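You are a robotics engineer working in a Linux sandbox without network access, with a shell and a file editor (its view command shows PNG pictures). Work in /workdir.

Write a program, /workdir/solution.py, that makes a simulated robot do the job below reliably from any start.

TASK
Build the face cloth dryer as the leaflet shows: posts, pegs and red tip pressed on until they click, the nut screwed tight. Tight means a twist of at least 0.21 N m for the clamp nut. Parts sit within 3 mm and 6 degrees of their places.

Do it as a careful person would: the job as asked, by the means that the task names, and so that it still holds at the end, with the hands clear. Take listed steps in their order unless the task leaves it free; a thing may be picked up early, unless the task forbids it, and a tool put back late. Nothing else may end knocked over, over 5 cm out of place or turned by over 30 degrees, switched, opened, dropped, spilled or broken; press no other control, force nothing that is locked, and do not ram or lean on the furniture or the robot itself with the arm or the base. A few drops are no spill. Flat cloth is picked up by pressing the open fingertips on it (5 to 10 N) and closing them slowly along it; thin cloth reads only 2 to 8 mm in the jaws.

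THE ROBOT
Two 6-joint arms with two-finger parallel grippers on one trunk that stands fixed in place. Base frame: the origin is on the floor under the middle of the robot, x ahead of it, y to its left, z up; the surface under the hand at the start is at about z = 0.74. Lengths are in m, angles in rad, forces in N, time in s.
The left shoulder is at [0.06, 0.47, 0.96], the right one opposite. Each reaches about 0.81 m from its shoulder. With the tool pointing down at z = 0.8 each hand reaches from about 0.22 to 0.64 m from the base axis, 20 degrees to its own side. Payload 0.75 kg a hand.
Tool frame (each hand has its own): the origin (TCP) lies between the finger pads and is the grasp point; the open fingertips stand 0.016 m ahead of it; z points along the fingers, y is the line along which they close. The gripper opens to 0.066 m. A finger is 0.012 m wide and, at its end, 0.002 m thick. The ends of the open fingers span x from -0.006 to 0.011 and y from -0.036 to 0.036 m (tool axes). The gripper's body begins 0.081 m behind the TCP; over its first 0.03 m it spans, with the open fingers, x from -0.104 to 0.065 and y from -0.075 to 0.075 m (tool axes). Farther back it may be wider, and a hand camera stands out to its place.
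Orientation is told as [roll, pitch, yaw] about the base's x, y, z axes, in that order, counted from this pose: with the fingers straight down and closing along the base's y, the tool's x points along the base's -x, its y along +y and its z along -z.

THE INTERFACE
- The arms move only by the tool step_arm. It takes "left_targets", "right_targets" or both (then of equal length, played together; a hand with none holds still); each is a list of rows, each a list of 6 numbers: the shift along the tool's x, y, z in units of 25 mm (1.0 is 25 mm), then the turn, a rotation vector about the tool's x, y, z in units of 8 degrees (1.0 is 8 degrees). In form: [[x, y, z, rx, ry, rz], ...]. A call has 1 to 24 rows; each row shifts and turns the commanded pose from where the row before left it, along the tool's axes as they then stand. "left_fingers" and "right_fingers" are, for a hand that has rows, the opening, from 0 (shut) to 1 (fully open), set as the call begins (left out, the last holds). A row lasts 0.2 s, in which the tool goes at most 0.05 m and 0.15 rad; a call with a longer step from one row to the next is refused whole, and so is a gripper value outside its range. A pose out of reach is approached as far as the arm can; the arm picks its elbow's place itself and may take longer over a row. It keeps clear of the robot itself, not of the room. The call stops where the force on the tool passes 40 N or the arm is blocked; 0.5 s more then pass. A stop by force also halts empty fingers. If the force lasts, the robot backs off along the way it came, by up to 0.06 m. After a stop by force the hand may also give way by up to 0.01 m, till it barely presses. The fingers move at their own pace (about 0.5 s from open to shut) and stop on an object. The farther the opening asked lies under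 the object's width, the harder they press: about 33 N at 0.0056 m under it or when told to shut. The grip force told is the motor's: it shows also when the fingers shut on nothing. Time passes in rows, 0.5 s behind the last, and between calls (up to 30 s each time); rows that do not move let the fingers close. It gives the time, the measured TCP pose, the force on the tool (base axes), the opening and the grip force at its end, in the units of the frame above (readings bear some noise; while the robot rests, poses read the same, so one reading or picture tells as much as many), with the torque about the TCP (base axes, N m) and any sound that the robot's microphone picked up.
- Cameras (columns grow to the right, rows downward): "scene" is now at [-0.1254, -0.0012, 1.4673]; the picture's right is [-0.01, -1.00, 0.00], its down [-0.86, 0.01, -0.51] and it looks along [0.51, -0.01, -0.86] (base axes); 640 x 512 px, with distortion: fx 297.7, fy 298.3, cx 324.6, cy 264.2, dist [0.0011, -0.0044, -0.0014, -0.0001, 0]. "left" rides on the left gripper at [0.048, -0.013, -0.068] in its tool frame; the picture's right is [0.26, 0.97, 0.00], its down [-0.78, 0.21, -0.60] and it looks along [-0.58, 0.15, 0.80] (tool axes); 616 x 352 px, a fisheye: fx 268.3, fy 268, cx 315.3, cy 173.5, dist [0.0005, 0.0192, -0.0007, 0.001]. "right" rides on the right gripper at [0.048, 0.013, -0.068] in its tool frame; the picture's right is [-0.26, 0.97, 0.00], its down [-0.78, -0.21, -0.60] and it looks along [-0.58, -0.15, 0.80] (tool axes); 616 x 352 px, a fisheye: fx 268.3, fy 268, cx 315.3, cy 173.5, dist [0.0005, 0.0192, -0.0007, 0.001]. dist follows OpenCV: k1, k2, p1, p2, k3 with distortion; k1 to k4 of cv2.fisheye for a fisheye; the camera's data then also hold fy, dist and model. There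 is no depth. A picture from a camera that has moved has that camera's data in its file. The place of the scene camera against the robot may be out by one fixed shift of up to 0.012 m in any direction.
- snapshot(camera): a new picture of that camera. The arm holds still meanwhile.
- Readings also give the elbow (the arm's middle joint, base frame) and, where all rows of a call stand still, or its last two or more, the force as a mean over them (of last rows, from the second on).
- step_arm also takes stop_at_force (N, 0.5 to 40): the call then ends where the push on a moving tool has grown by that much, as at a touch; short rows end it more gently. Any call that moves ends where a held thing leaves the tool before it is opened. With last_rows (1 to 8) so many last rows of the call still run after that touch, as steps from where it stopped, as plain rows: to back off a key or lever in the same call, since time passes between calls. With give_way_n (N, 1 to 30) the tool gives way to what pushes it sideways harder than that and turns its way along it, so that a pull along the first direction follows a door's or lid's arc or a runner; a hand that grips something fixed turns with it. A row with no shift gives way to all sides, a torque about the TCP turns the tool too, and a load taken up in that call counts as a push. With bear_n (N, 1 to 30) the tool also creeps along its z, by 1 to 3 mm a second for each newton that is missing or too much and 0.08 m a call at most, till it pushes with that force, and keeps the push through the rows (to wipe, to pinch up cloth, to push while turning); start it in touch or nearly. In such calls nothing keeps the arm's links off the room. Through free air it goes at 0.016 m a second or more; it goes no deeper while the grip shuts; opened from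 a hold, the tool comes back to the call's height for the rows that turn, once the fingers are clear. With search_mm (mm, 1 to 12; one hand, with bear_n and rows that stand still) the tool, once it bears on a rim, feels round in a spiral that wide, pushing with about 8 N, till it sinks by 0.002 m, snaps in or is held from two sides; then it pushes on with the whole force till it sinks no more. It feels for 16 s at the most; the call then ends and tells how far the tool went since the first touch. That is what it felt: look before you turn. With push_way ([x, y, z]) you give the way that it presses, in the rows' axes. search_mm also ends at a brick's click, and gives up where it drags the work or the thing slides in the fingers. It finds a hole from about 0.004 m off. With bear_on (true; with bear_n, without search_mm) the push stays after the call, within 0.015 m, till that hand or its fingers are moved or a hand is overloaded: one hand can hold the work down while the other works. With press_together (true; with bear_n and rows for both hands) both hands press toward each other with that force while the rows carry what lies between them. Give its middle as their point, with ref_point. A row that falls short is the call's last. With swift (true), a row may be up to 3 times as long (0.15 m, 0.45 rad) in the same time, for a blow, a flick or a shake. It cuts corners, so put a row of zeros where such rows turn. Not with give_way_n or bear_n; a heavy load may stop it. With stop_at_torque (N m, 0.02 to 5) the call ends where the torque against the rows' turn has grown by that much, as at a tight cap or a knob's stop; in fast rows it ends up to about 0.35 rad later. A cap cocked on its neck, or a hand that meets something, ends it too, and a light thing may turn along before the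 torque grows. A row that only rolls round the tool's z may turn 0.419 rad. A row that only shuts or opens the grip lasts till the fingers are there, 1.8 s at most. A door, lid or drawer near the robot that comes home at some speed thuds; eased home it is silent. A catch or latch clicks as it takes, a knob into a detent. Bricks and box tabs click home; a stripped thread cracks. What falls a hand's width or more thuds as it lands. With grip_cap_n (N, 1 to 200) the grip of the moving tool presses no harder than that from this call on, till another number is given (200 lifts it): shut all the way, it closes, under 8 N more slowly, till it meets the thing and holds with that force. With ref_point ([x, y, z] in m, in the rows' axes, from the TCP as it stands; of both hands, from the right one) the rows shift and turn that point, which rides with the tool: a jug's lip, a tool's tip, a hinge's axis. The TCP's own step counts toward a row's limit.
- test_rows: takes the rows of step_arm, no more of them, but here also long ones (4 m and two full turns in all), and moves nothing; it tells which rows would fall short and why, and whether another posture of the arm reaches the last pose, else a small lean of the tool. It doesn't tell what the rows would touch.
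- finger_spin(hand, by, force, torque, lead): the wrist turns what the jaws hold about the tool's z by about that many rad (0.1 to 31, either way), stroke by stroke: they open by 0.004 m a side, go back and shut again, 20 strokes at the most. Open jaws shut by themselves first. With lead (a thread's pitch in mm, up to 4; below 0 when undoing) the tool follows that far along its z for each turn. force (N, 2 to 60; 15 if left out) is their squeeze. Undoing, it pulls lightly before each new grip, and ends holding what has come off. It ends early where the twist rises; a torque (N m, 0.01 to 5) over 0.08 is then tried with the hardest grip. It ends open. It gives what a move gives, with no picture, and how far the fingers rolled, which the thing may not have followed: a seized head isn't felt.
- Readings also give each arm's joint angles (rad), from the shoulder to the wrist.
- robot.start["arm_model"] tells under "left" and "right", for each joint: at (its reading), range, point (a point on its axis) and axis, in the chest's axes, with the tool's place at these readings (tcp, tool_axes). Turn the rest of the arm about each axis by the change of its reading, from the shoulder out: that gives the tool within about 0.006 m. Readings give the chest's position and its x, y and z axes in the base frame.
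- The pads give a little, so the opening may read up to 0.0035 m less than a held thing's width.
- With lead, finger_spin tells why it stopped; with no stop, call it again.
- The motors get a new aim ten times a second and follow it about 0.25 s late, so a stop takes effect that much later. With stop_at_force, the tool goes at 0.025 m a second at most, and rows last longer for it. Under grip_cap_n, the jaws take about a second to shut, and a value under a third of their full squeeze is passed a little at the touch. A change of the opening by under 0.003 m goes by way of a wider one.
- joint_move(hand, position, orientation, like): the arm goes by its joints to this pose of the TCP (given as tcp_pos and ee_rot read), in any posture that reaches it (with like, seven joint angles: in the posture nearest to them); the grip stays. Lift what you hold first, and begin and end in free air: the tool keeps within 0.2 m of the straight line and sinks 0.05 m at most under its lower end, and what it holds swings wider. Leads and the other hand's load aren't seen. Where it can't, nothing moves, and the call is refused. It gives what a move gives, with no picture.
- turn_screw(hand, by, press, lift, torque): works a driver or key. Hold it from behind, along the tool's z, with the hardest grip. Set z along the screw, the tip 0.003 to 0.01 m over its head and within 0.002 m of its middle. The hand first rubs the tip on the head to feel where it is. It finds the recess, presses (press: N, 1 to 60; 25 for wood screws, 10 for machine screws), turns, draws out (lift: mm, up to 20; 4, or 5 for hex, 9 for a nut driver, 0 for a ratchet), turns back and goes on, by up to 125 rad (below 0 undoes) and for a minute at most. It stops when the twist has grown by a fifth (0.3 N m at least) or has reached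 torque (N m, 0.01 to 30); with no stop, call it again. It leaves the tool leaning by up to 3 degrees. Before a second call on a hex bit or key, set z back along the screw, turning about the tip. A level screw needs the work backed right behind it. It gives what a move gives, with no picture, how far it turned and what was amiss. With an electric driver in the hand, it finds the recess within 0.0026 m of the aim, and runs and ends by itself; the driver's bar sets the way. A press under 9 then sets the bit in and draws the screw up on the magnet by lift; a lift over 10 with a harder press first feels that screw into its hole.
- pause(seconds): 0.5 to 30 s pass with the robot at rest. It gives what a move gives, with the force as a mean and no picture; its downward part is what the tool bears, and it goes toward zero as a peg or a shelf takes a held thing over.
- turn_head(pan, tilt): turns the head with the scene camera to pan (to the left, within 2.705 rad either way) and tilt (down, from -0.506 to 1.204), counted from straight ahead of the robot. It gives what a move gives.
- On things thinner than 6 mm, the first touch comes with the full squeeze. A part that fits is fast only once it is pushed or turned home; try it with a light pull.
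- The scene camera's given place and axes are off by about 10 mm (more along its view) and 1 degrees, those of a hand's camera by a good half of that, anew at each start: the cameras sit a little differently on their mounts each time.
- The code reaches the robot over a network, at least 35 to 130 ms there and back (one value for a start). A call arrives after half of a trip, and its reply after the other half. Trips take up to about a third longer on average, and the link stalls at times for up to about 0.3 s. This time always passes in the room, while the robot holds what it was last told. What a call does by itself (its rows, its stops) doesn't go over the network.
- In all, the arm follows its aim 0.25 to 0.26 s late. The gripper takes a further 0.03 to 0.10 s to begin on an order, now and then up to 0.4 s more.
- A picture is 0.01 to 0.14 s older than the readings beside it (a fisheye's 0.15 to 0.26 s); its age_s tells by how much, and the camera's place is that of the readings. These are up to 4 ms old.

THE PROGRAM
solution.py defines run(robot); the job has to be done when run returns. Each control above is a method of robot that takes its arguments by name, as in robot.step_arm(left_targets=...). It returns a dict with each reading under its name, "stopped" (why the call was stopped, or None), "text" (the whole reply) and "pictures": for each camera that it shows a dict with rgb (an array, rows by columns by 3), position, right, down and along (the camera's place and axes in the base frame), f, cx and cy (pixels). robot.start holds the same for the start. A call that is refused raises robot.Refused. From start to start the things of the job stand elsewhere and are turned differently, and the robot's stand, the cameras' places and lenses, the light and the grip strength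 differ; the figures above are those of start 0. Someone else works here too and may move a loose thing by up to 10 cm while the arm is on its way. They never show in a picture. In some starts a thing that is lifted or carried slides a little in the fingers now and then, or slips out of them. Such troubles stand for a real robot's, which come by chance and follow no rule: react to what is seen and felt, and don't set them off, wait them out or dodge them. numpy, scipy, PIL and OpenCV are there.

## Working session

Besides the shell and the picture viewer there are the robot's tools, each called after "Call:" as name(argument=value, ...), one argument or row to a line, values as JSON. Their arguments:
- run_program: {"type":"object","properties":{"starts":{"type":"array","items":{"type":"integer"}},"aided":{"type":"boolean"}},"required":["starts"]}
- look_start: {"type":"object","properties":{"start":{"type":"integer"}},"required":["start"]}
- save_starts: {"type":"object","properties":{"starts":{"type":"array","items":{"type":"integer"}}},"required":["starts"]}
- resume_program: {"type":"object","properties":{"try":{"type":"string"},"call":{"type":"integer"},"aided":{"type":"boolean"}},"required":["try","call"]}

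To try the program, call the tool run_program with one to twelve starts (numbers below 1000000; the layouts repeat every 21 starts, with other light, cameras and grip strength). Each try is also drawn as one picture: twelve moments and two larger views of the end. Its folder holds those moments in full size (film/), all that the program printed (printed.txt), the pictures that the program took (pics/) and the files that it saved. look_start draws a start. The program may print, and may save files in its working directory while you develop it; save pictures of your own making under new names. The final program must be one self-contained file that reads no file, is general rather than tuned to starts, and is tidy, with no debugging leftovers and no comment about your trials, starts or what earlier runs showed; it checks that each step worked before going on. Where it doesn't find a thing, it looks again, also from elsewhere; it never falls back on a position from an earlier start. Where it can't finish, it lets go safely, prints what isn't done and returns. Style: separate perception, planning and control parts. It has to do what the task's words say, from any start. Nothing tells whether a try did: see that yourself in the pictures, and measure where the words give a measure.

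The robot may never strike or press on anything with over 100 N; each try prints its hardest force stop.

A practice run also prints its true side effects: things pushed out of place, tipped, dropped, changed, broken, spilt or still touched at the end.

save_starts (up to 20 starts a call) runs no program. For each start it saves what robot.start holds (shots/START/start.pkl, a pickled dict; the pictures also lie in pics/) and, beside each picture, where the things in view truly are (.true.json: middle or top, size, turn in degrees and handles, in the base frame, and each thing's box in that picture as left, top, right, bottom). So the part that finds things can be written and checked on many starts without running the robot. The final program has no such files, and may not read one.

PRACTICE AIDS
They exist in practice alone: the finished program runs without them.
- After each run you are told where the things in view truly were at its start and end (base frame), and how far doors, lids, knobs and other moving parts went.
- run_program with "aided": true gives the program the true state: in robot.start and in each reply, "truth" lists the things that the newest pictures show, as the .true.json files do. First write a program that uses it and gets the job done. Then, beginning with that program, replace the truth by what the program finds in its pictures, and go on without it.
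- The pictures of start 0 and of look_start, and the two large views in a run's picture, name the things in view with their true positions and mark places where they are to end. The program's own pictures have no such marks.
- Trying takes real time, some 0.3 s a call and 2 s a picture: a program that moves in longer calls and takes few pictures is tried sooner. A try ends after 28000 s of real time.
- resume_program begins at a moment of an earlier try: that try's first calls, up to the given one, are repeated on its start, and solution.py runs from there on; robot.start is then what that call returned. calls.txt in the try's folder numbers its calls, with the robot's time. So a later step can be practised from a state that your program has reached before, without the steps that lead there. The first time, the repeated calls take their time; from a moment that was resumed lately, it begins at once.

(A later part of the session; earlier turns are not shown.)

View /workdir/v/a.png

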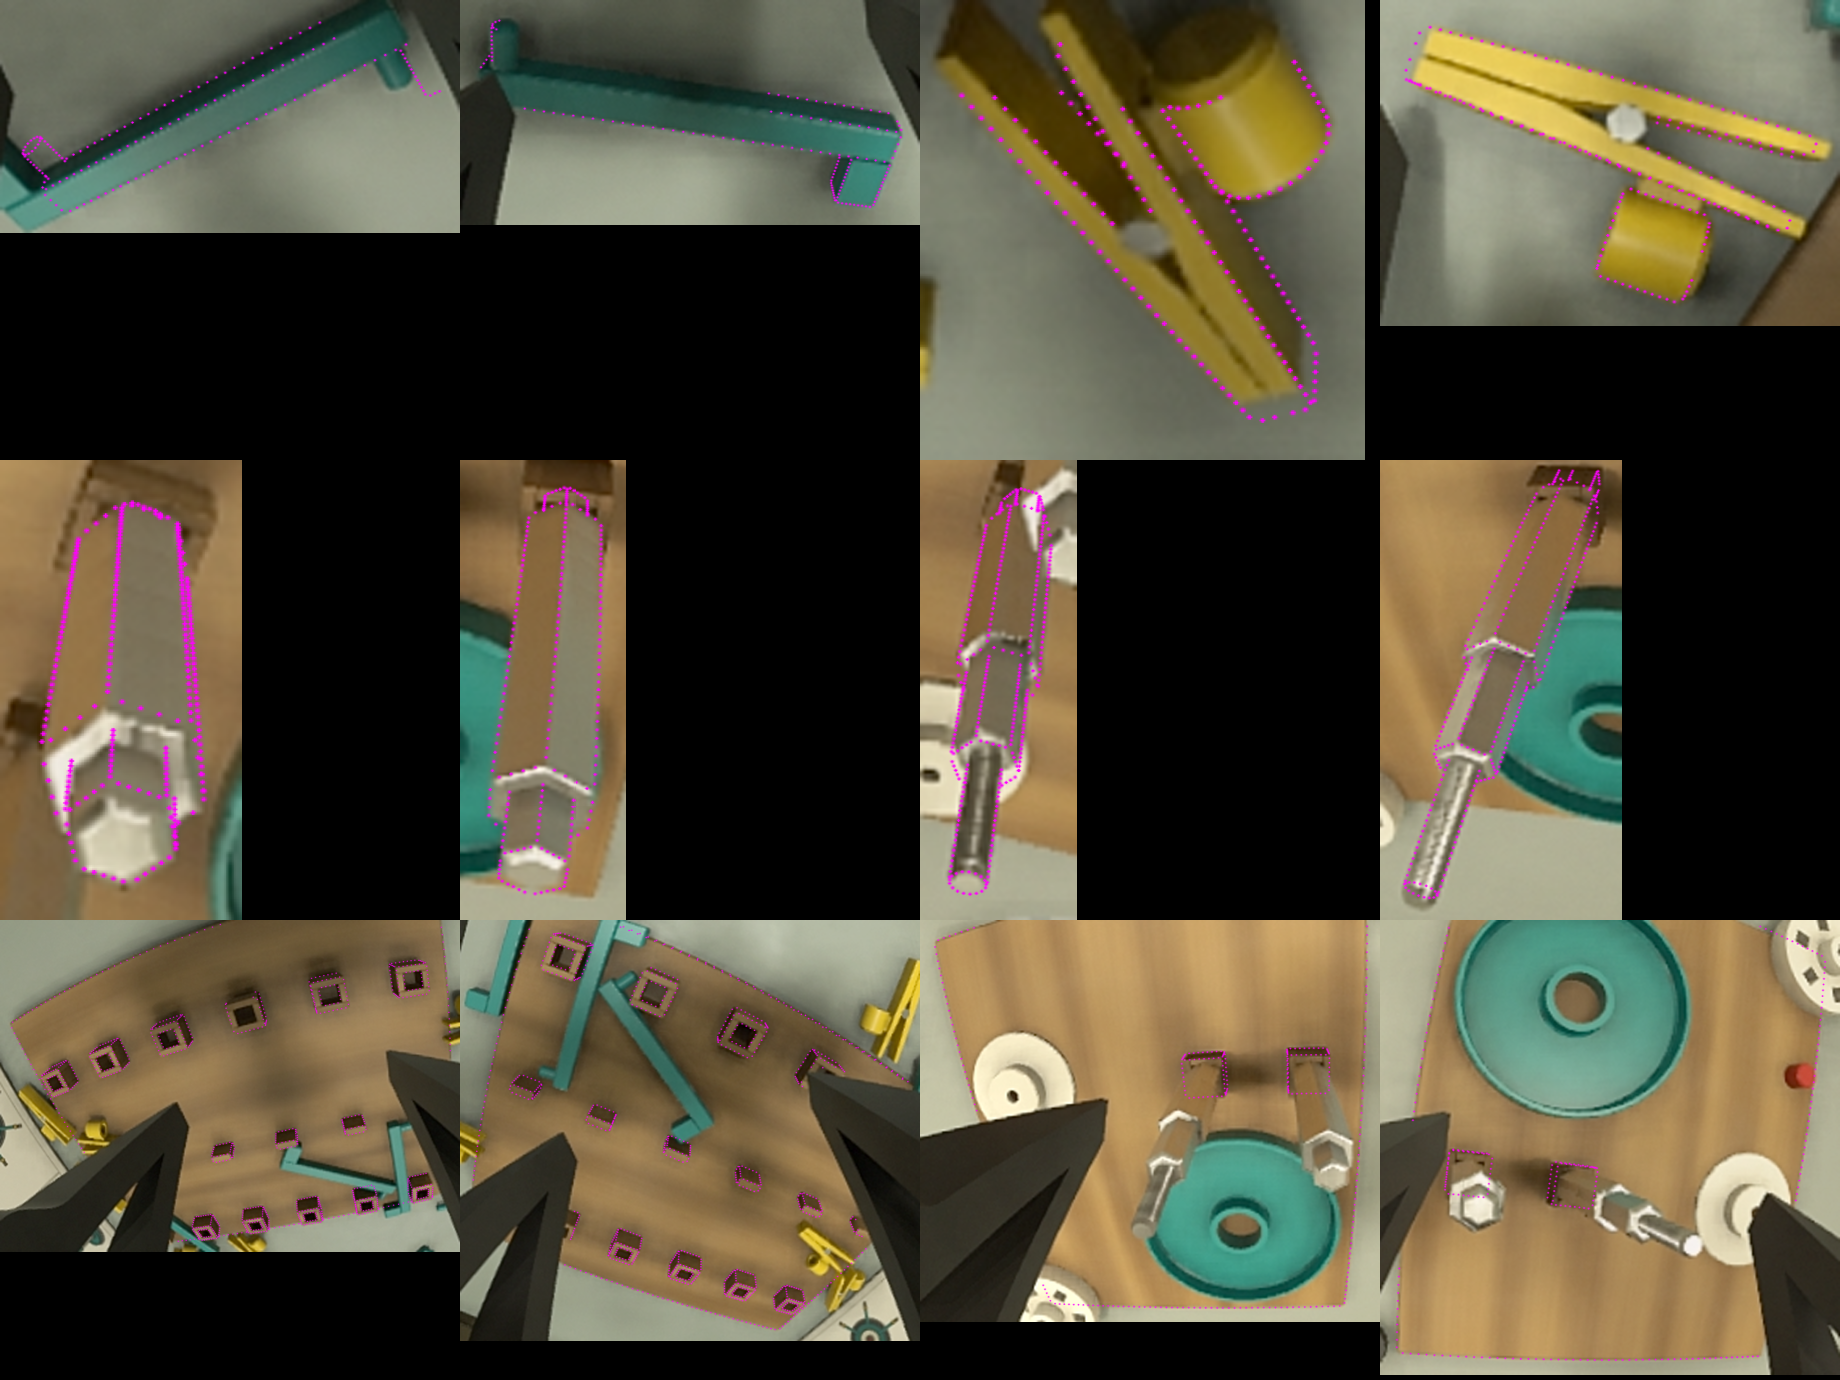

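```bash
cd /workdir && ls -la . dev src runs v | head -120
```

```text
.:
total 44
drwxr-xr-x  9 agent agent 4096 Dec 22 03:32 .
drwxr-xr-x 22 root  root  4096 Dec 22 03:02 ..
drwxr-xr-x  3 agent agent 4096 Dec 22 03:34 dev
drwxr-xr-x  2 agent agent 4096 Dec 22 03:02 pics
drwxr-xr-x 11 agent agent 4096 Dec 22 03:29 runs
drwxr-xr-x 22 agent agent 4096 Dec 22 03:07 shots
-rw-r--r--  1 agent agent  637 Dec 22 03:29 solution.py
drwxr-xr-x  2 agent agent 4096 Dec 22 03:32 src
drwxr-xr-x  3 agent agent 4096 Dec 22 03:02 start0
drwxr-xr-x  2 agent agent 4096 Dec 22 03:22 v

dev:
total 52
drwxr-xr-x 3 agent agent 4096 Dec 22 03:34 .
drwxr-xr-x 9 agent agent 4096 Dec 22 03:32 ..
drwxr-xr-x 2 agent agent 4096 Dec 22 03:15 __pycache__
-rw-r--r-- 1 agent agent 2615 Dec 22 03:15 arm0.py
-rw-r--r-- 1 agent agent 6108 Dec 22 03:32 fit0.py
-rw-r--r-- 1 agent agent 1171 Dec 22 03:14 kin0.py
-rw-r--r-- 1 agent agent 1480 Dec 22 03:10 lib0.py
-rw-r--r-- 1 agent agent 3769 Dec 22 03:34 shapes0.py
-rw-r--r-- 1 agent agent 1162 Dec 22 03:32 t1.py
-rw-r--r-- 1 agent agent  745 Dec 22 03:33 t2.py
-rw-r--r-- 1 agent agent 2236 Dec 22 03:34 t3.py
-rw-r--r-- 1 agent agent 1050 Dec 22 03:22 view.py

runs:
total 44
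drwxr-xr-x 11 agent agent 4096 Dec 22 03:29 .
drwxr-xr-x  9 agent agent 4096 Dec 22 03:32 ..
drwxr-xr-x  3 agent agent 4096 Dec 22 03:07 002_start1
drwxr-xr-x  4 agent agent 4096 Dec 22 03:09 003_start0
drwxr-xr-x  4 agent agent 4096 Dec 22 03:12 004_start0
drwxr-xr-x  4 agent agent 4096 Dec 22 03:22 005_start0
drwxr-xr-x  4 agent agent 4096 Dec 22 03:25 006_start0
drwxr-xr-x  4 agent agent 4096 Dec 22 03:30 007_start0
drwxr-xr-x  4 agent agent 4096 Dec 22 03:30 007_start1
drwxr-xr-x  4 agent agent 4096 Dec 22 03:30 007_start2
drwxr-xr-x  4 agent agent 4096 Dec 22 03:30 007_start3

src:
total 20
drwxr-xr-x 2 agent agent 4096 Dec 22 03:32 .
drwxr-xr-x 9 agent agent 4096 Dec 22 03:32 ..
-rw-r--r-- 1 agent agent 8503 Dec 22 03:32 a_geometry.py

v:
total 17348
drwxr-xr-x 2 agent agent    4096 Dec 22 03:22 .
drwxr-xr-x 9 agent agent    4096 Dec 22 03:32 ..
-rw-r--r-- 1 agent agent 1990397 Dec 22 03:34 a.png
-rw-r--r-- 1 agent agent  580126 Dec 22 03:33 b.png
-rw-r--r-- 1 agent agent 2741923 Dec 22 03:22 c.png
-rw-r--r-- 1 agent agent 1805446 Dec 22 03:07 r0.png
-rw-r--r-- 1 agent agent 2138463 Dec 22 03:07 scenes0.png
-rw-r--r-- 1 agent agent 2137969 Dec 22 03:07 scenes12.png
-rw-r--r-- 1 agent agent 2110617 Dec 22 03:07 scenes16.png
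-rw-r--r-- 1 agent agent 2165377 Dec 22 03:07 scenes4.png
-rw-r--r-- 1 agent agent 2071754 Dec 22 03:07 scenes8.png
```

```bash
cd /workdir && cat src/a_geometry.py && cat dev/lib0.py dev/kin0.py dev/arm0.py dev/view.py
```

```text
import cv2
import numpy as np
from scipy.spatial import ConvexHull, cKDTree

MM = 1e-3
DEG = np.pi / 180
EX, EY, EZ = np.eye(3)


# ======================================================================
# Geometry: rigid frames are 4 x 4 matrices
# ======================================================================

def unit(v):
    v = np.asarray(v, float)
    return v / np.maximum(np.linalg.norm(v, axis=-1, keepdims=True), 1e-12)


def rot(vector):
    """The rotation matrix of a rotation vector."""
    return cv2.Rodrigues(np.asarray(vector, float))[0]


def rotvec(R):
    """The rotation vector of a rotation matrix."""
    axis = np.array([R[2, 1] - R[1, 2], R[0, 2] - R[2, 0], R[1, 0] - R[0, 1]]) / 2
    sine, cosine = np.linalg.norm(axis), (np.trace(R) - 1) / 2
    if sine < 1e-6:
        return axis if cosine > 0 else cv2.Rodrigues(np.ascontiguousarray(R))[0].ravel()
    return axis / sine * np.arctan2(sine, cosine)


def rx(a):
    c, s = np.cos(a), np.sin(a)
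    return np.array([[1, 0, 0], [0, c, -s], [0, s, c]])


def ry(a):
    c, s = np.cos(a), np.sin(a)
    return np.array([[c, 0, s], [0, 1, 0], [-s, 0, c]])


def rz(a):
    c, s = np.cos(a), np.sin(a)
    return np.array([[c, -s, 0], [s, c, 0], [0, 0, 1]])


def frame(R=None, p=None):
    T = np.eye(4)
    if R is not None:
        T[:3, :3] = R
    if p is not None:
        T[:3, 3] = p
    return T


def shift(x=0.0, y=0.0, z=0.0):
    return frame(p=(x, y, z))


def inv(T):
    return frame(T[:3, :3].T, -T[:3, :3].T @ T[:3, 3])


def apply(T, points):
    return np.asarray(points) @ T[:3, :3].T + T[:3, 3]


def nudge(T, twist):
    """T shifted by twist[:3] and turned about its own origin by twist[3:], in outer axes."""
    return frame(rot(twist[3:]) @ T[:3, :3], T[:3, 3] + twist[:3])


def offset(A, B):
    """The twist that nudges B onto A."""
    return np.concatenate([A[:3, 3] - B[:3, 3], rotvec(A[:3, :3] @ B[:3, :3].T)])


def raised(T, height):
    return shift(z=height) @ T


def wrap(angle, period=2 * np.pi):
    return (angle + period / 2) % period - period / 2


def heading(v):
    return np.arctan2(v[1], v[0])


def angle_between(a, b):
    return np.arccos(np.clip(unit(a) @ unit(b), -1, 1))


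def turn_onto(a, b):
    """The least rotation that takes direction a onto direction b."""
    return rot(unit(np.cross(a, b)) * angle_between(a, b))


def regular(corners, radius, phase=0.0):
    a = phase + 2 * np.pi * np.arange(corners) / corners
    return radius * np.stack([np.cos(a), np.sin(a)], 1)


def hexagon(across_flats):
    """A hexagon with a flat facing +x."""
    return regular(6, across_flats / np.sqrt(3), np.pi / 6)


def rectangle(x0, x1, y0, y1):
    return np.array([[x0, y0], [x1, y0], [x1, y1], [x0, y1]], float)


class Shape:
    """A rigid body as convex solids and as samples along its edges. It is built in mm."""

    def __init__(self, spacing=1.5):
        self.spacing = spacing
        self.corners = []
        self.planes = []
        self._samples = []

    def _add(self, at, centre, tangent, first, second, fillet, kind):
        """kind: 0 an edge between two faces, 1 a hole's rim, 2 and 3 the flanks of a cylinder."""
        centre = np.atleast_2d(centre)
        R = at[:3, :3]
        columns = [apply(at, centre) * MM]
        columns += [np.broadcast_to(v, centre.shape) @ R.T for v in (tangent, first, second)]
        columns += [np.full((len(centre), 1), value) for value in (fillet * MM, kind)]
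        self._samples.append(np.hstack(columns))

    def _count(self, length):
        return max(2, int(round(length / self.spacing)))

    def edge(self, a, b, first, second, fillet=0.0, kind=0, at=np.eye(4)):
        a, b, first, second = np.array(a, float), np.array(b, float), unit(first), unit(second)
        n = self._count(np.linalg.norm(b - a))
        along = (np.arange(n)[:, None] + 0.75) / (n + 0.5)
        inward = fillet * (first + second) / (1 + first @ second)
        self._add(at, a + along * (b - a) - inward, unit(b - a), first, second, fillet, kind)

    def solid(self, corners, at=np.eye(4)):
        corners = apply(at, corners) * MM
        self.corners.append(corners)
        self.planes.append(np.unique(ConvexHull(corners).equations.round(7), axis=0))

    def prism(self, polygon, z0, z1, fillet=0.0, rims=(-1, 1), at=np.eye(4)):
        """An upright prism over a convex anticlockwise polygon."""
        ahead = np.roll(polygon, -1, 0)
        normals = unit(np.c_[(ahead - polygon)[:, ::-1] * [1, -1], np.zeros(len(polygon))])
        for i, (a, b) in enumerate(zip(polygon, ahead)):
            self.edge([*a, z0], [*a, z1], normals[i - 1], normals[i], fillet, at=at)
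            for way in rims:
                z = z1 if way > 0 else z0
                self.edge([*a, z], [*b, z], way * EZ, normals[i], fillet, at=at)
        self.solid([[*p, z] for p in polygon for z in (z0, z1)], at)

    def circle(self, radius, z, way, fillet=0.0, hole=False, at=np.eye(4)):
        n = max(12, self._count(2 * np.pi * radius))
        out = np.c_[regular(n, 1.0), np.zeros(n)]
        centre = out * (radius - fillet) + EZ * (z - way * fillet)
        self._add(at, centre, np.cross(EZ, out), way * EZ, -out if hole else out, fillet, int(hole))

    def cylinder(self, radius, z0, z1, fillet=0.0, rims=(-1, 1), filled=True, at=np.eye(4)):
        for way in rims:
            self.circle(radius, z1 if way > 0 else z0, way, fillet, at=at)
        n = self._count(z1 - z0)
        axis = EZ * (z0 + (z1 - z0) * (np.arange(n)[:, None] + 0.75) / (n + 0.5))
        for kind in (2, 3):
            self._add(at, axis, EZ, EX, EX, radius, kind)
        if filled:
            ring = regular(16 if radius < 20 else 28, radius)
            self.solid([[*p, z] for p in ring for z in (z0, z1)], at)

    def opening(self, polygon, z, way=1, at=np.eye(4)):
        """The rim of a polygonal hole in a level face."""
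        for a, b in zip(polygon, np.roll(polygon, -1, 0)):
            self.edge([*a, z], [*b, z], way * EZ, [a[1] - b[1], b[0] - a[0], 0], kind=1, at=at)

    def done(self):
        rows = np.vstack(self._samples)
        self.centre, self.tangent, self.first, self.second = (rows[:, i:i + 3] for i in (0, 3, 6, 9))
        self.fillet, self.kind = rows[:, 12], rows[:, 13].astype(int)
        every = np.vstack(self.corners)
        self.low, self.high = every.min(0), every.max(0)
        self.middle = (self.low + self.high) / 2
        self.radius = np.linalg.norm(every - self.middle, axis=1).max()
        self.all_planes = np.vstack(self.planes)
        self.starts = np.cumsum([0] + [len(p) for p in self.planes[:-1]])
        return self

    def hides(self, points, eye, margin=-0.25 * MM):
        """Which points the solids, grown by the margin, hide from the eye."""
        normals, depth = self.all_planes[:, :3], self.all_planes[:, 3] - margin
        at_point, at_eye = points @ normals.T + depth, normals @ eye + depth
        slope = at_eye - at_point
        crossing = -at_point / np.where(np.abs(slope) < 1e-12, 1e-12, slope)
        enter = np.maximum.reduceat(np.where(slope < 0, crossing, 0.0), self.starts, axis=1)
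        leave = np.minimum.reduceat(np.where(slope >= 0, crossing, 1.0), self.starts, axis=1)
        return (np.maximum(enter, 0) < np.minimum(leave, 1)).any(1)

    def distance(self, points):
        """A lower bound of each point's distance from the solids; below 0 inside."""
        heights = points @ self.all_planes[:, :3].T + self.all_planes[:, 3]
        return np.maximum.reduceat(heights, self.starts, axis=1).min(1)

    def edges_from(self, eye):
        """All samples as seen from the eye: points, outward ways, and which are seen, on the outline."""
        sight = unit(eye - self.centre)
        faces_a = np.einsum("ij,ij->i", self.first, sight)
        faces_b = np.einsum("ij,ij->i", self.second, sight)
        across = unit(np.cross(self.tangent, sight))
        between = unit(self.first + self.second)
        flank, rim = self.kind >= 2, self.kind == 1
        side = np.where(flank, 5 - 2 * self.kind, np.sign(np.einsum("ij,ij->i", across, between)))
        outline = flank | ((faces_a > 0) != (faces_b > 0))
        seen = np.where(rim, faces_a > 0.08, flank | (faces_a > 0) | (faces_b > 0))
        outward = np.where((outline & ~rim)[:, None], across * side[:, None], between)
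        points = self.centre + outward * self.fillet[:, None]
        return points, np.where(rim[:, None], self.second, outward), seen, outline & ~rim
import numpy as np, os, sys, time, json, pickle
from scipy.spatial.transform import Rotation as Rot
np.set_printoptions(precision=4,suppress=True,linewidth=200)
R0=np.diag([-1.,1,-1])
def pose(r,h):
    return np.array(r[h+'_tcp_pos']), Rot.from_euler('xyz',r[h+'_ee_rot']).as_matrix()@R0
def rpy(a): return Rot.from_euler('xyz',a).as_matrix()@R0
def rows_to(p,R,p1,R1,n=None,step=0.04,ang=0.13):
    rv=Rot.from_matrix(R.T@R1).as_rotvec()
    if n is None: n=max(1,int(np.ceil(max(np.linalg.norm(p1-p)/step,np.linalg.norm(rv)/ang))))
    rows=[];Rc=R
    for i in range(n):
        d=Rc.T@(p1-p)/n
        rows.append([float(x) for x in list(d/0.025)+list(np.degrees(rv/n)/8)])
        Rc=Rc@Rot.from_rotvec(rv/n).as_matrix()
    return rows
class Log:
    def __init__(s,robot):
        s._r=robot; s.start=robot.start; s.Refused=robot.Refused; s.last=robot.start
        s._f=open('log.pkl','wb'); pickle.dump(('start',{},robot.start),s._f); s._f.flush()
    def __getattr__(s,n):
        f=getattr(s._r,n)
        def g(**k):
            r=f(**k)
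            if 'left_tcp_pos' in r: s.last=r
            pickle.dump((n,k,r),s._f); s._f.flush()
            return r
        return g
def load(d):
    f=open(d+'/log.pkl','rb'); out=[]
    while True:
        try: out.append(pickle.load(f))
        except EOFError: return out
def extra(r):
    return [l for l in r['text'].split('\n') if not l.startswith(('left_','right_','chest','head','time','left joints','right joints'))]
import numpy as np
from lib0 import *
def rx(a): c,s=np.cos(a),np.sin(a); return np.array([[1,0,0],[0,c,-s],[0,s,c]])
def ry(a): c,s=np.cos(a),np.sin(a); return np.array([[c,0,s],[0,1,0],[-s,0,c]])
def rz(a): c,s=np.cos(a),np.sin(a); return np.array([[c,-s,0],[s,c,0],[0,0,1]])
SG={'left':-1.,'right':1.}
def joints(r,h): return np.array(r[h+'_joint angles'])[[0,1,3,4,5,6]]
def chain(h,q):
    s=SG[h]
    S=np.array([0.06,-s*0.47,0.96])
    A=rz(s*q[0]); ax=[np.array([0,0,s])]; pt=[S]
    ax.append(A[:,1]); pt.append(S); A=A@ry(q[1]); E=S+A@[0.06,0,0.3]
    ax.append(A[:,1]); pt.append(E); A=A@ry(q[2]); W=E+A@[0,0,0.3]
    ax.append(s*A[:,2]); pt.append(W); A=A@rz(s*q[3])
    ax.append(A[:,1]); pt.append(W); A=A@ry(q[4])
    ax.append(s*A[:,2]); pt.append(W); A=A@rz(s*q[5])
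    return W+A[:,2]*0.2,A,np.array(ax),np.array(pt)
def jac(h,q):
    p,A,ax,pt=chain(h,q); return np.vstack([np.cross(ax,p-pt).T,ax.T])
def ik(h,p,R,q):
    q=q.copy()
    for i in range(30):
        P,A,_,_=chain(h,q); e=np.r_[p-P,Rot.from_matrix(R@A.T).as_rotvec()]
        if np.abs(e).max()<1e-7: break
        J=jac(h,q); q+=J.T@np.linalg.solve(J@J.T+1e-6*np.eye(6),e)
    return q
from kin0 import *
LO=np.array([-3.05,-1.81,0.05,-3.05,-1.83,-3.05]); HI=np.array([3.05,1.22,3.10,3.05,2.19,3.05])
def ik_all(h,p,R):
    s=SG[h]; S=np.array([0.06,-s*0.47,0.96]); W=p-R[:,2]*0.2; d=W-S
    az=np.arctan2(d[1],d[0]); L1=np.hypot(.06,.3); D=np.linalg.norm(d)
    c=(D*D-L1*L1-.09)/(2*L1*.3)
    if abs(c)>0.9995: return []
    e=np.arccos(c); a0=np.arctan2(.06,.3)
    q1=np.arctan2(np.hypot(d[0],d[1]),d[2])-np.arctan2(.3*np.sin(e),L1+.3*np.cos(e))-a0; q2=e+a0
    M=(rz(az)@ry(q1+q2)).T@R
    out=[]
    for sg in (1,-1):
        b=sg*np.arccos(np.clip(M[2,2],-1,1)); a=np.arctan2(sg*M[1,2],sg*M[0,2]); g=np.arctan2(sg*M[2,1],-sg*M[2,0])
        q=np.array([s*az,q1,q2,s*a,b,s*g])
        if (q>LO).all() and (q<HI).all(): out.append(q)
    return out
def tool(yaw,pitch,roll=0): return rz(yaw)@ry(-pitch)@R0@rz(roll)
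class Arm:
    def __init__(s,robot,h):
        s.r=robot; s.h=h; s.p,s.R=pose(robot.last,h); s.q=joints(robot.last,h)
    def play(s,poses,**k):
        rows=[]
        for p,R in poses:
            rows+=rows_to(s.p,s.R,p,R,n=1); s.p,s.R=p,R; s.q=ik(s.h,p,R,s.q)
        for i in range(0,len(rows),24):
            r=s.r.step_arm(**{s.h+'_targets':rows[i:i+24]},**k)
            if extra(r) or r['stopped']: print(s.h,extra(r),r['stopped'])
        return r
    def jmove(s,q,**k):
        n=1
        while True:
            P=[chain(s.h,s.q+(q-s.q)*i/n)[:2] for i in range(n+1)]
            if all(np.linalg.norm(a[0]-b[0])<0.045 and Rot.from_matrix(a[1].T@b[1]).magnitude()<0.14 for a,b in zip(P,P[1:])): break
            n+=1
        return s.play(P[1:],**k)
    def line(s,p,R=None,step=0.04,**k):
        R=s.R if R is None else R; p=np.array(p,float)
        rv=Rot.from_matrix(s.R.T@R).as_rotvec()
        n=max(1,int(np.ceil(max(np.linalg.norm(p-s.p)/step,np.linalg.norm(rv)/0.13))))
        return s.play([(s.p+(p-s.p)*i/n,s.R@Rot.from_rotvec(rv*i/n).as_matrix()) for i in range(1,n+1)],**k)
    def sol(s,p,R):
        qs=[q for q in ik_all(s.h,np.array(p,float),R) if q[4]>0.15]
        return qs[0] if qs else None
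    def goto(s,p,R,zsafe=0.97):
        p=np.array(p,float); q=s.sol(p,R)
        if q is None: return False
        def up(q):
            q=q.copy()
            while chain(s.h,q)[0][2]<zsafe: q[1]-=0.03; q[4]+=0.03 if q[4]<2.1 else 0
            return q
        s.jmove(up(s.q)); s.jmove(up(q)); s.jmove(q); return True
    def snap(s):
        s.r.pause(seconds=0.5); return s.r.snapshot(camera=s.h)
CAM={'left':(np.array([0.048,-0.013,-0.068]),np.array([-0.58,0.15,0.80])),'right':(np.array([0.048,0.013,-0.068]),np.array([-0.58,-0.15,0.80]))}
import cv2, numpy as np
from lib0 import *
def shots(d):
    L=load(d); out=[]; last=None
    for i,(n,k,r) in enumerate(L):
        if 'left_tcp_pos' in r: last=r
        for c,p in r.get('pictures',{}).items(): out.append(dict(i=i,cam=c,pic=p,r=last))
    return out
def mosaic(ims,cols,fn,labels=None):
    ims=[im.copy() for im in ims]
    H=max(i.shape[0] for i in ims); W=max(i.shape[1] for i in ims)
    ims=[np.pad(i,((0,H-i.shape[0]),(0,W-i.shape[1]),(0,0))) for i in ims]
    if labels is not None:
        for im,l in zip(ims,labels): cv2.putText(im,str(l),(4,18),0,0.6,(255,0,255),2)
    while len(ims)%cols: ims.append(np.zeros_like(ims[0]))
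    cv2.imwrite(fn,np.vstack([np.hstack(ims[i:i+cols]) for i in range(0,len(ims),cols)])[:,:,::-1])
def crop(im,cx=310,cy=176,w=200,h=200,z=3,gamma=1.0):
    x0=int(np.clip(cx-w//2,0,im.shape[1]-w)); y0=int(np.clip(cy-h//2,0,im.shape[0]-h))
    c=im[y0:y0+h,x0:x0+w]
    if gamma!=1: c=(255*(c/255.)**gamma).astype(np.uint8)
    return cv2.resize(c,None,fx=z,fy=z,interpolation=cv2.INTER_CUBIC)
```

```bash
cd /workdir && cat dev/shapes0.py dev/fit0.py
```

```text
import sys; sys.path.insert(0,'/workdir/src')
from a_geometry import *
Z=np.eye(4)
def foot(t=10,r=14,af=12.6,h=36):
    s=Shape(1.5); s.cylinder(r,t,h,0.3); s.opening(hexagon(af),h); s.spacing=4; s.cylinder(85,0,t,0.5); return s.done()
def dish(wall=3,floor=3,ro=19,ri=14.5,hc=14):
    s=Shape(2); s.cylinder(ro,floor,hc); s.circle(ri,hc,1,hole=True); s.spacing=4
    s.cylinder(70,0,18,filled=False); s.circle(70-wall,18,1,hole=True); s.solid([[*p,z] for p in regular(28,70) for z in (0,floor)])
    ring=regular(25,1)[:24]; ring=regular(20,1)
    for a,b in zip(ring,np.roll(ring,-1,0)): s.solid([[*(p*q),z] for p in (a,b) for q in (70-wall+.9,70) for z in (0,18)])
    return s.done()
def hub(t=20,r=14,af=14.6,rs=28,a=12.6,b=10.6,h=36):
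    s=Shape(1.5); s.cylinder(r,t,h); s.opening(hexagon(af),h)
    for k in range(6): s.opening(rectangle(rs-a/2,rs+a/2,-b/2,b/2),t,at=frame(rz(k*np.pi/3)))
    s.spacing=2.5; s.cylinder(42,0,t); return s.done()
def cover(t=2.5,r=17.5,rh=4.4,h=16):
    s=Shape(1.5); s.cylinder(r,t,h); s.circle(rh,h,1,hole=True); s.spacing=2.5; s.cylinder(40,0,t); return s.done()
def coupler(t=4,r=13,af=12.6,h=38):
    s=Shape(1.2); s.cylinder(18,0,t,.4); s.cylinder(r,t,h,.4); s.opening(hexagon(af),h); return s.done()
def nut(r=16,h=12,rh=4):
    s=Shape(1.2); s.cylinder(r,0,h); s.circle(rh,h,1,hole=True); return s.done()
def tip(r=8,h=16):
    s=Shape(1); s.cylinder(r,0,h,.6); return s.done()
def arm(h=10,tl=12,td=16,pr=3,ph=11,px=95,f=0.7,w=10):
    s=Shape(1.2); s.prism(rectangle(-tl/2,tl/2,-w/2,w/2),-td,0,f,rims=(-1,)); s.cylinder(pr,h,h+ph,.5,rims=(1,),at=shift(px))
    s.spacing=2.5; s.prism(rectangle(-tl/2,106-tl/2,-w/2,w/2),0,h,f); return s.done()
def peg(xb=16,top=25.6,w=9,jaw=4.6,to=7.2,ti=4.5,mi=2.5,ch=13.5,r=7.5,zs=-3.5):
    s=Shape(1.3); bot=top-64
    s.cylinder(r,0,ch,.7); s.circle(3.2,0,-1,hole=True); s.spacing=1.8
    for sg in (1,-1):
        for y in (1,-1):
            Y=y*w/2
            s.edge([xb+sg*jaw,Y,bot],[xb+sg*to,Y,top],y*EY,[sg,0,-.04],.3)
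            s.edge([xb+sg*mi,Y,zs+3.5],[xb+sg*ti,Y,top],y*EY,[-sg,0,.08],.3)
            s.edge([xb+sg*ti,Y,top],[xb+sg*to,Y,top],y*EY,EZ,.3)
            s.edge([xb,Y,bot],[xb+sg*jaw,Y,bot],y*EY,-EZ,.3)
        s.edge([xb+sg*to,-w/2,top],[xb+sg*to,w/2,top],EZ,sg*EX,.3); s.edge([xb+sg*ti,-w/2,top],[xb+sg*ti,w/2,top],EZ,-sg*EX,.3)
        s.edge([xb+sg*jaw,-w/2,bot],[xb+sg*jaw,w/2,bot],-EZ,sg*EX,.3)
        mo=jaw+(to-jaw)*(zs-bot)/64
        s.solid([[xb+sg*x,y,z] for x,z in ((mi,zs),(mo,zs),(ti,top),(to,top)) for y in (-w/2,w/2)])
    s.solid([[xb+sg*x,y,z] for x,z in ((jaw,bot),(mo,zs)) for y in (-w/2,w/2) for sg in (1,-1)])
    return s.done()
def short(lb=18,lt=15,af=13,f=.5):
    s=Shape(1.5); s.prism(hexagon(af),0,lb,f,rims=(-1,)); s.prism(hexagon(af),133-lt,133,f,rims=(1,)); s.spacing=2.5; s.prism(hexagon(19),lb,133-lt,f); return s.done()
def threaded(lb=18,zh=98,zt=132,af=14,r=4,f=.5):
    s=Shape(1.5); s.prism(hexagon(13),0,lb,f,rims=(-1,)); s.prism(hexagon(af),zh,zt,f,rims=(1,)); s.cylinder(r,zt,162,.5,rims=(1,)); s.spacing=2.5; s.prism(hexagon(19),lb,zh,f); return s.done()
def rack(x0=20,L=300,ya=20,Wd=260,yr=85,yp=185,ha=15,hp=16,hr=16,ao=10,ai=6,po=10,pi=6,rl=8,rw=2.5):
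    s=Shape(3)
    for k in range(6):
        for y,h,o,i in ((0,ha,ao,ai),(-yp,hp,po,pi)):
            at=shift(52*k,y); s.prism(rectangle(-o,o,-o,o),0,h,at=at); s.opening(rectangle(-i,i,-i,i),h,at=at)
        s.prism(rectangle(-rl,rl,-rw,rw),0,hr,at=shift(52*k,-yr))
    s.spacing=5; s.prism(rectangle(-x0,L-x0,ya-Wd,ya),-8,0); return s.done()
def board(x0=115,x1=195,y0=230,y1=30,o=12,h=16):
    s=Shape(3)
    for y in (0,-60): s.prism(rectangle(-o,o,-o,o),0,h,at=shift(0,y))
    s.spacing=5; s.prism(rectangle(-x0,x1,-y0,y1),-8,0); return s.done()
from shapes0 import *
from view import *
import cv2
class Pic:
    def __init__(s,p):
        s.rgb=p['rgb']; s.f=np.array([p['f'],p['fy']]); s.c=np.array([p['cx'],p['cy']]); s.k=p['dist']; s.fish=p['model']=='fisheye'
        s.T=frame(np.c_[p['right'],p['down'],p['along']],p['position']); U,_,V=np.linalg.svd(s.T[:3,:3]); s.T[:3,:3]=U@V
        y=cv2.cvtColor(s.rgb.astype(np.float32),cv2.COLOR_RGB2YCrCb)
        s.img=y; s.mask=np.ones(y.shape[:2],bool)
    def project(s,P):
        r=np.maximum(np.hypot(P[:,0],P[:,1]),1e-9); k=s.k
        if s.fish:
            t=np.arctan2(r,P[:,2]); t2=t*t
            return P[:,:2]*(t*(1+t2*(k[0]+t2*(k[1]+t2*(k[2]+t2*k[3]))))/r)[:,None]*s.f+s.c
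        x=P[:,:2]/P[:,2:]; r2=(x*x).sum(1,keepdims=True); xy=x[:,:1]*x[:,1:]
        return (x*(1+r2*(k[0]+r2*(k[1]+r2*k[4])))+2*xy*[k[2],k[3]]+(r2+2*x*x)*[k[3],k[2]])*s.f+s.c
    def ray(s,uv):
        x=(np.atleast_2d(uv)-s.c)/s.f
        if not s.fish: return unit(np.c_[x,np.ones(len(x))])
        td=np.maximum(np.linalg.norm(x,axis=1),1e-9); t=td; k=s.k
        for i in range(8): t2=t*t; t=td/(1+t2*(k[0]+t2*(k[1]+t2*(k[2]+t2*k[3]))))
        return np.c_[x*(np.sin(t)/td)[:,None],np.cos(t)]
def vis(pic,sh,T):
    eye=inv(T)[:3,3]; P,out,seen,ol=sh.edges_from(eye); idx=np.flatnonzero(seen)
    idx=idx[~sh.hides(P[idx],eye)]
    X=apply(T,P[idx]); uv=pic.project(X); t=pic.project(X+1e-4*sh.tangent[idx]@T[:3,:3].T)-uv
    ok=np.linalg.norm(t,axis=1)>0.25*1e-4*pic.f[0]/np.linalg.norm(X,axis=1)
    n=unit(t[:,::-1]*[1,-1]); o=pic.project(X+1e-4*out[idx]@T[:3,:3].T)-uv; n*=np.sign((n*o).sum(1)+1e-12)[:,None]
    H,W=pic.mask.shape; ok&=(uv[:,0]>3)&(uv[:,0]<W-4)&(uv[:,1]>3)&(uv[:,1]<H-4)
    u=np.clip(uv.round().astype(int),0,[W-1,H-1]); ok&=pic.mask[u[:,1],u[:,0]]
    return idx[ok],X[ok],uv[ok],n[ok],ol[idx][ok]
def measure(pic,uv,n,rng):
    st=np.arange(-rng-1.5,rng+1.51,0.5); t=n[:,::-1]*[1,-1]; prof=0
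    for a in (-.8,0,.8):
        q=(uv[:,None]+n[:,None]*st[None,:,None]+a*t[:,None]).astype(np.float32)
        prof=prof+cv2.remap(pic.img,q[...,0],q[...,1],cv2.INTER_LINEAR,borderMode=cv2.BORDER_REPLICATE)/3
    d=(prof[:,3:]-prof[:,:-3])/1.5; sm=(st[3:]+st[:-3])/2
    g=np.sqrt((d*d*[1,4,4]).sum(2))/np.sqrt(prof[:,1:-2,0]/2+prof[:,2:-1,0]/2+10)*10
    pk=(g[:,1:-1]>=g[:,:-2])&(g[:,1:-1]>g[:,2:]); 
    sc=np.where(pk,np.sqrt(g[:,1:-1])*np.exp(-.5*(sm[1:-1]/(0.7*rng))**2),0); j=sc.argmax(1)+1; i=np.arange(len(uv))
    a,b,c=g[i,j-1],g[i,j],g[i,j+1]; off=sm[j]+0.5*np.clip(0.5*(a-c)/np.minimum(a-2*b+c,-1e-6),-1,1)
    w=np.where(sc.max(1)>0,np.clip((b-1.5)/5,0,1),0)
    return off,w
def jacn(pic,X,uv,n,c):
    G=np.stack([((pic.project(X+1e-5*e)-uv)*n).sum(1)/1e-5 for e in np.eye(3)],1)
    return np.c_[G,np.cross(X-c,G)]
def fit(pic,sh,T,ranges=(8,6,4,3,2,1.5,1.5),sig=(.02,.02,.02,.1,.1,.1)):
    T0=T
    for rng in ranges:
        idx,X,uv,n,ol=vis(pic,sh,T); off,w=measure(pic,uv,n,rng); J=jacn(pic,X,uv,n,T[:3,3]); x=np.zeros(6); P=np.diag(1/np.array(sig)**2); e=offset(T,T0)
        for it in range(4):
            r=off-J@x; ww=w/(1+(r/(rng*.35))**2)/(rng*.7)**2
            x=np.linalg.solve(J.T@(J*ww[:,None])+P,J.T@(ww*off)-P@e)
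        T=nudge(T,x)
    r=off-J@x
    return T,float(np.mean(w*(np.abs(r)<.7)))
def coarse(pic,sh,T,R=40):
    idx,X,uv,n,ol=vis(pic,sh,T); im=cv2.GaussianBlur(pic.img,(0,0),1.2)*np.float32([1,2,2])
    gx=cv2.Sobel(im,-1,1,0)/8; gy=cv2.Sobel(im,-1,0,1)/8; best=(-1,0); u=uv.round().astype(int); H,W=im.shape[:2]
    for dx in range(-R,R+1,2):
        for dy in range(-R,R+1,2):
            x=np.clip(u[:,0]+dx,0,W-1); y=np.clip(u[:,1]+dy,0,H-1)
            a=np.linalg.norm(gx[y,x]*n[:,:1]+gy[y,x]*n[:,1:],axis=1); b=np.linalg.norm(gx[y,x]*n[:,1:]-gy[y,x]*n[:,:1],axis=1)
            s=np.minimum(np.maximum(a-b,0),8).sum()
            if s>best[0]: best=(s,(dx,dy))
    c=uv.mean(0); Q=turn_onto(pic.ray(c)[0],pic.ray(c+best[1])[0])
    return frame(Q)@T
def draw(pic,items,z=3,box=None,gamma=.8):
    uvs=[vis(pic,sh,T)[2] for sh,T in items]; a=np.vstack(uvs)
    if box is None: box=(*np.maximum(a.min(0).astype(int)-8,0),*(a.max(0).astype(int)+9))
    x0,y0,x1,y1=box; im=cv2.resize((255*(pic.rgb[y0:y1,x0:x1]/255.)**gamma).astype(np.uint8),None,fx=z,fy=z,interpolation=cv2.INTER_CUBIC)
    for u in a: cv2.circle(im,tuple((((u-[x0,y0]+.5)*z-.5)*16).astype(int).tolist()),14,(255,0,255),-1,cv2.LINE_AA,4)
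    return im
def bundle(build,par,views,free,iters=(3,2,1.5,1.2,1.2)):
    """views: list of [pic,T]; fits shape params named in free"""
    par=dict(par)
    for rng in iters:
        sh=build(**par); alt=[]
        for k in free:
            for e in (0.02,-0.02,0.005,-0.005):
                s2=build(**{**par,k:par[k]+e})
                if len(s2.centre)==len(sh.centre): break
            alt.append((s2,e))
        Js=[];offs=[];ws=[];nv=len(views)
        for v,(pic,T) in enumerate(views):
            idx,X,uv,n,ol=vis(pic,sh,T); off,w=measure(pic,uv,n,rng); J=np.zeros((len(uv),len(free)+6*nv))
            J[:,len(free)+6*v:len(free)+6*v+6]=jacn(pic,X,uv,n,T[:3,3])
            for j,(s2,e) in enumerate(alt):
                J[:,j]=((pic.project(apply(T,s2.edges_from(inv(T)[:3,3])[0][idx]))-uv)*n).sum(1)/e
            J[:,:len(free)]=np.where(np.abs(J[:,:len(free)])>30,0,J[:,:len(free)])
            Js.append(J);offs.append(off);ws.append(w)
        J=np.vstack(Js);off=np.concatenate(offs);w=np.concatenate(ws); x=np.zeros(J.shape[1])
        P=np.diag(np.r_[np.ones(len(free))*.25,np.tile([1e4,1e4,1e4,400,400,400],nv)])
        for it in range(6):
            r=off-J@x; ww=w/(1+(r/(rng*.35))**2); H=J.T@(J*ww[:,None])+P; x=np.linalg.solve(H,J.T@(ww*off))
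        for j,k in enumerate(free): par[k]+=x[j]
        for v in range(nv): views[v][1]=nudge(views[v][1],x[len(free)+6*v:len(free)+6*v+6])
    sd=np.sqrt(np.diag(np.linalg.inv(H)))*0.4
    print(build.__name__,' '.join('%s=%.2f(%.2f)'%(k,par[k],sd[j]) for j,k in enumerate(free)),'mad %.2f'%np.median(np.abs(r[w>.5])))
    return par
def defaults(f):
    import inspect; return {k:float(v.default) for k,v in inspect.signature(f).parameters.items()}
```

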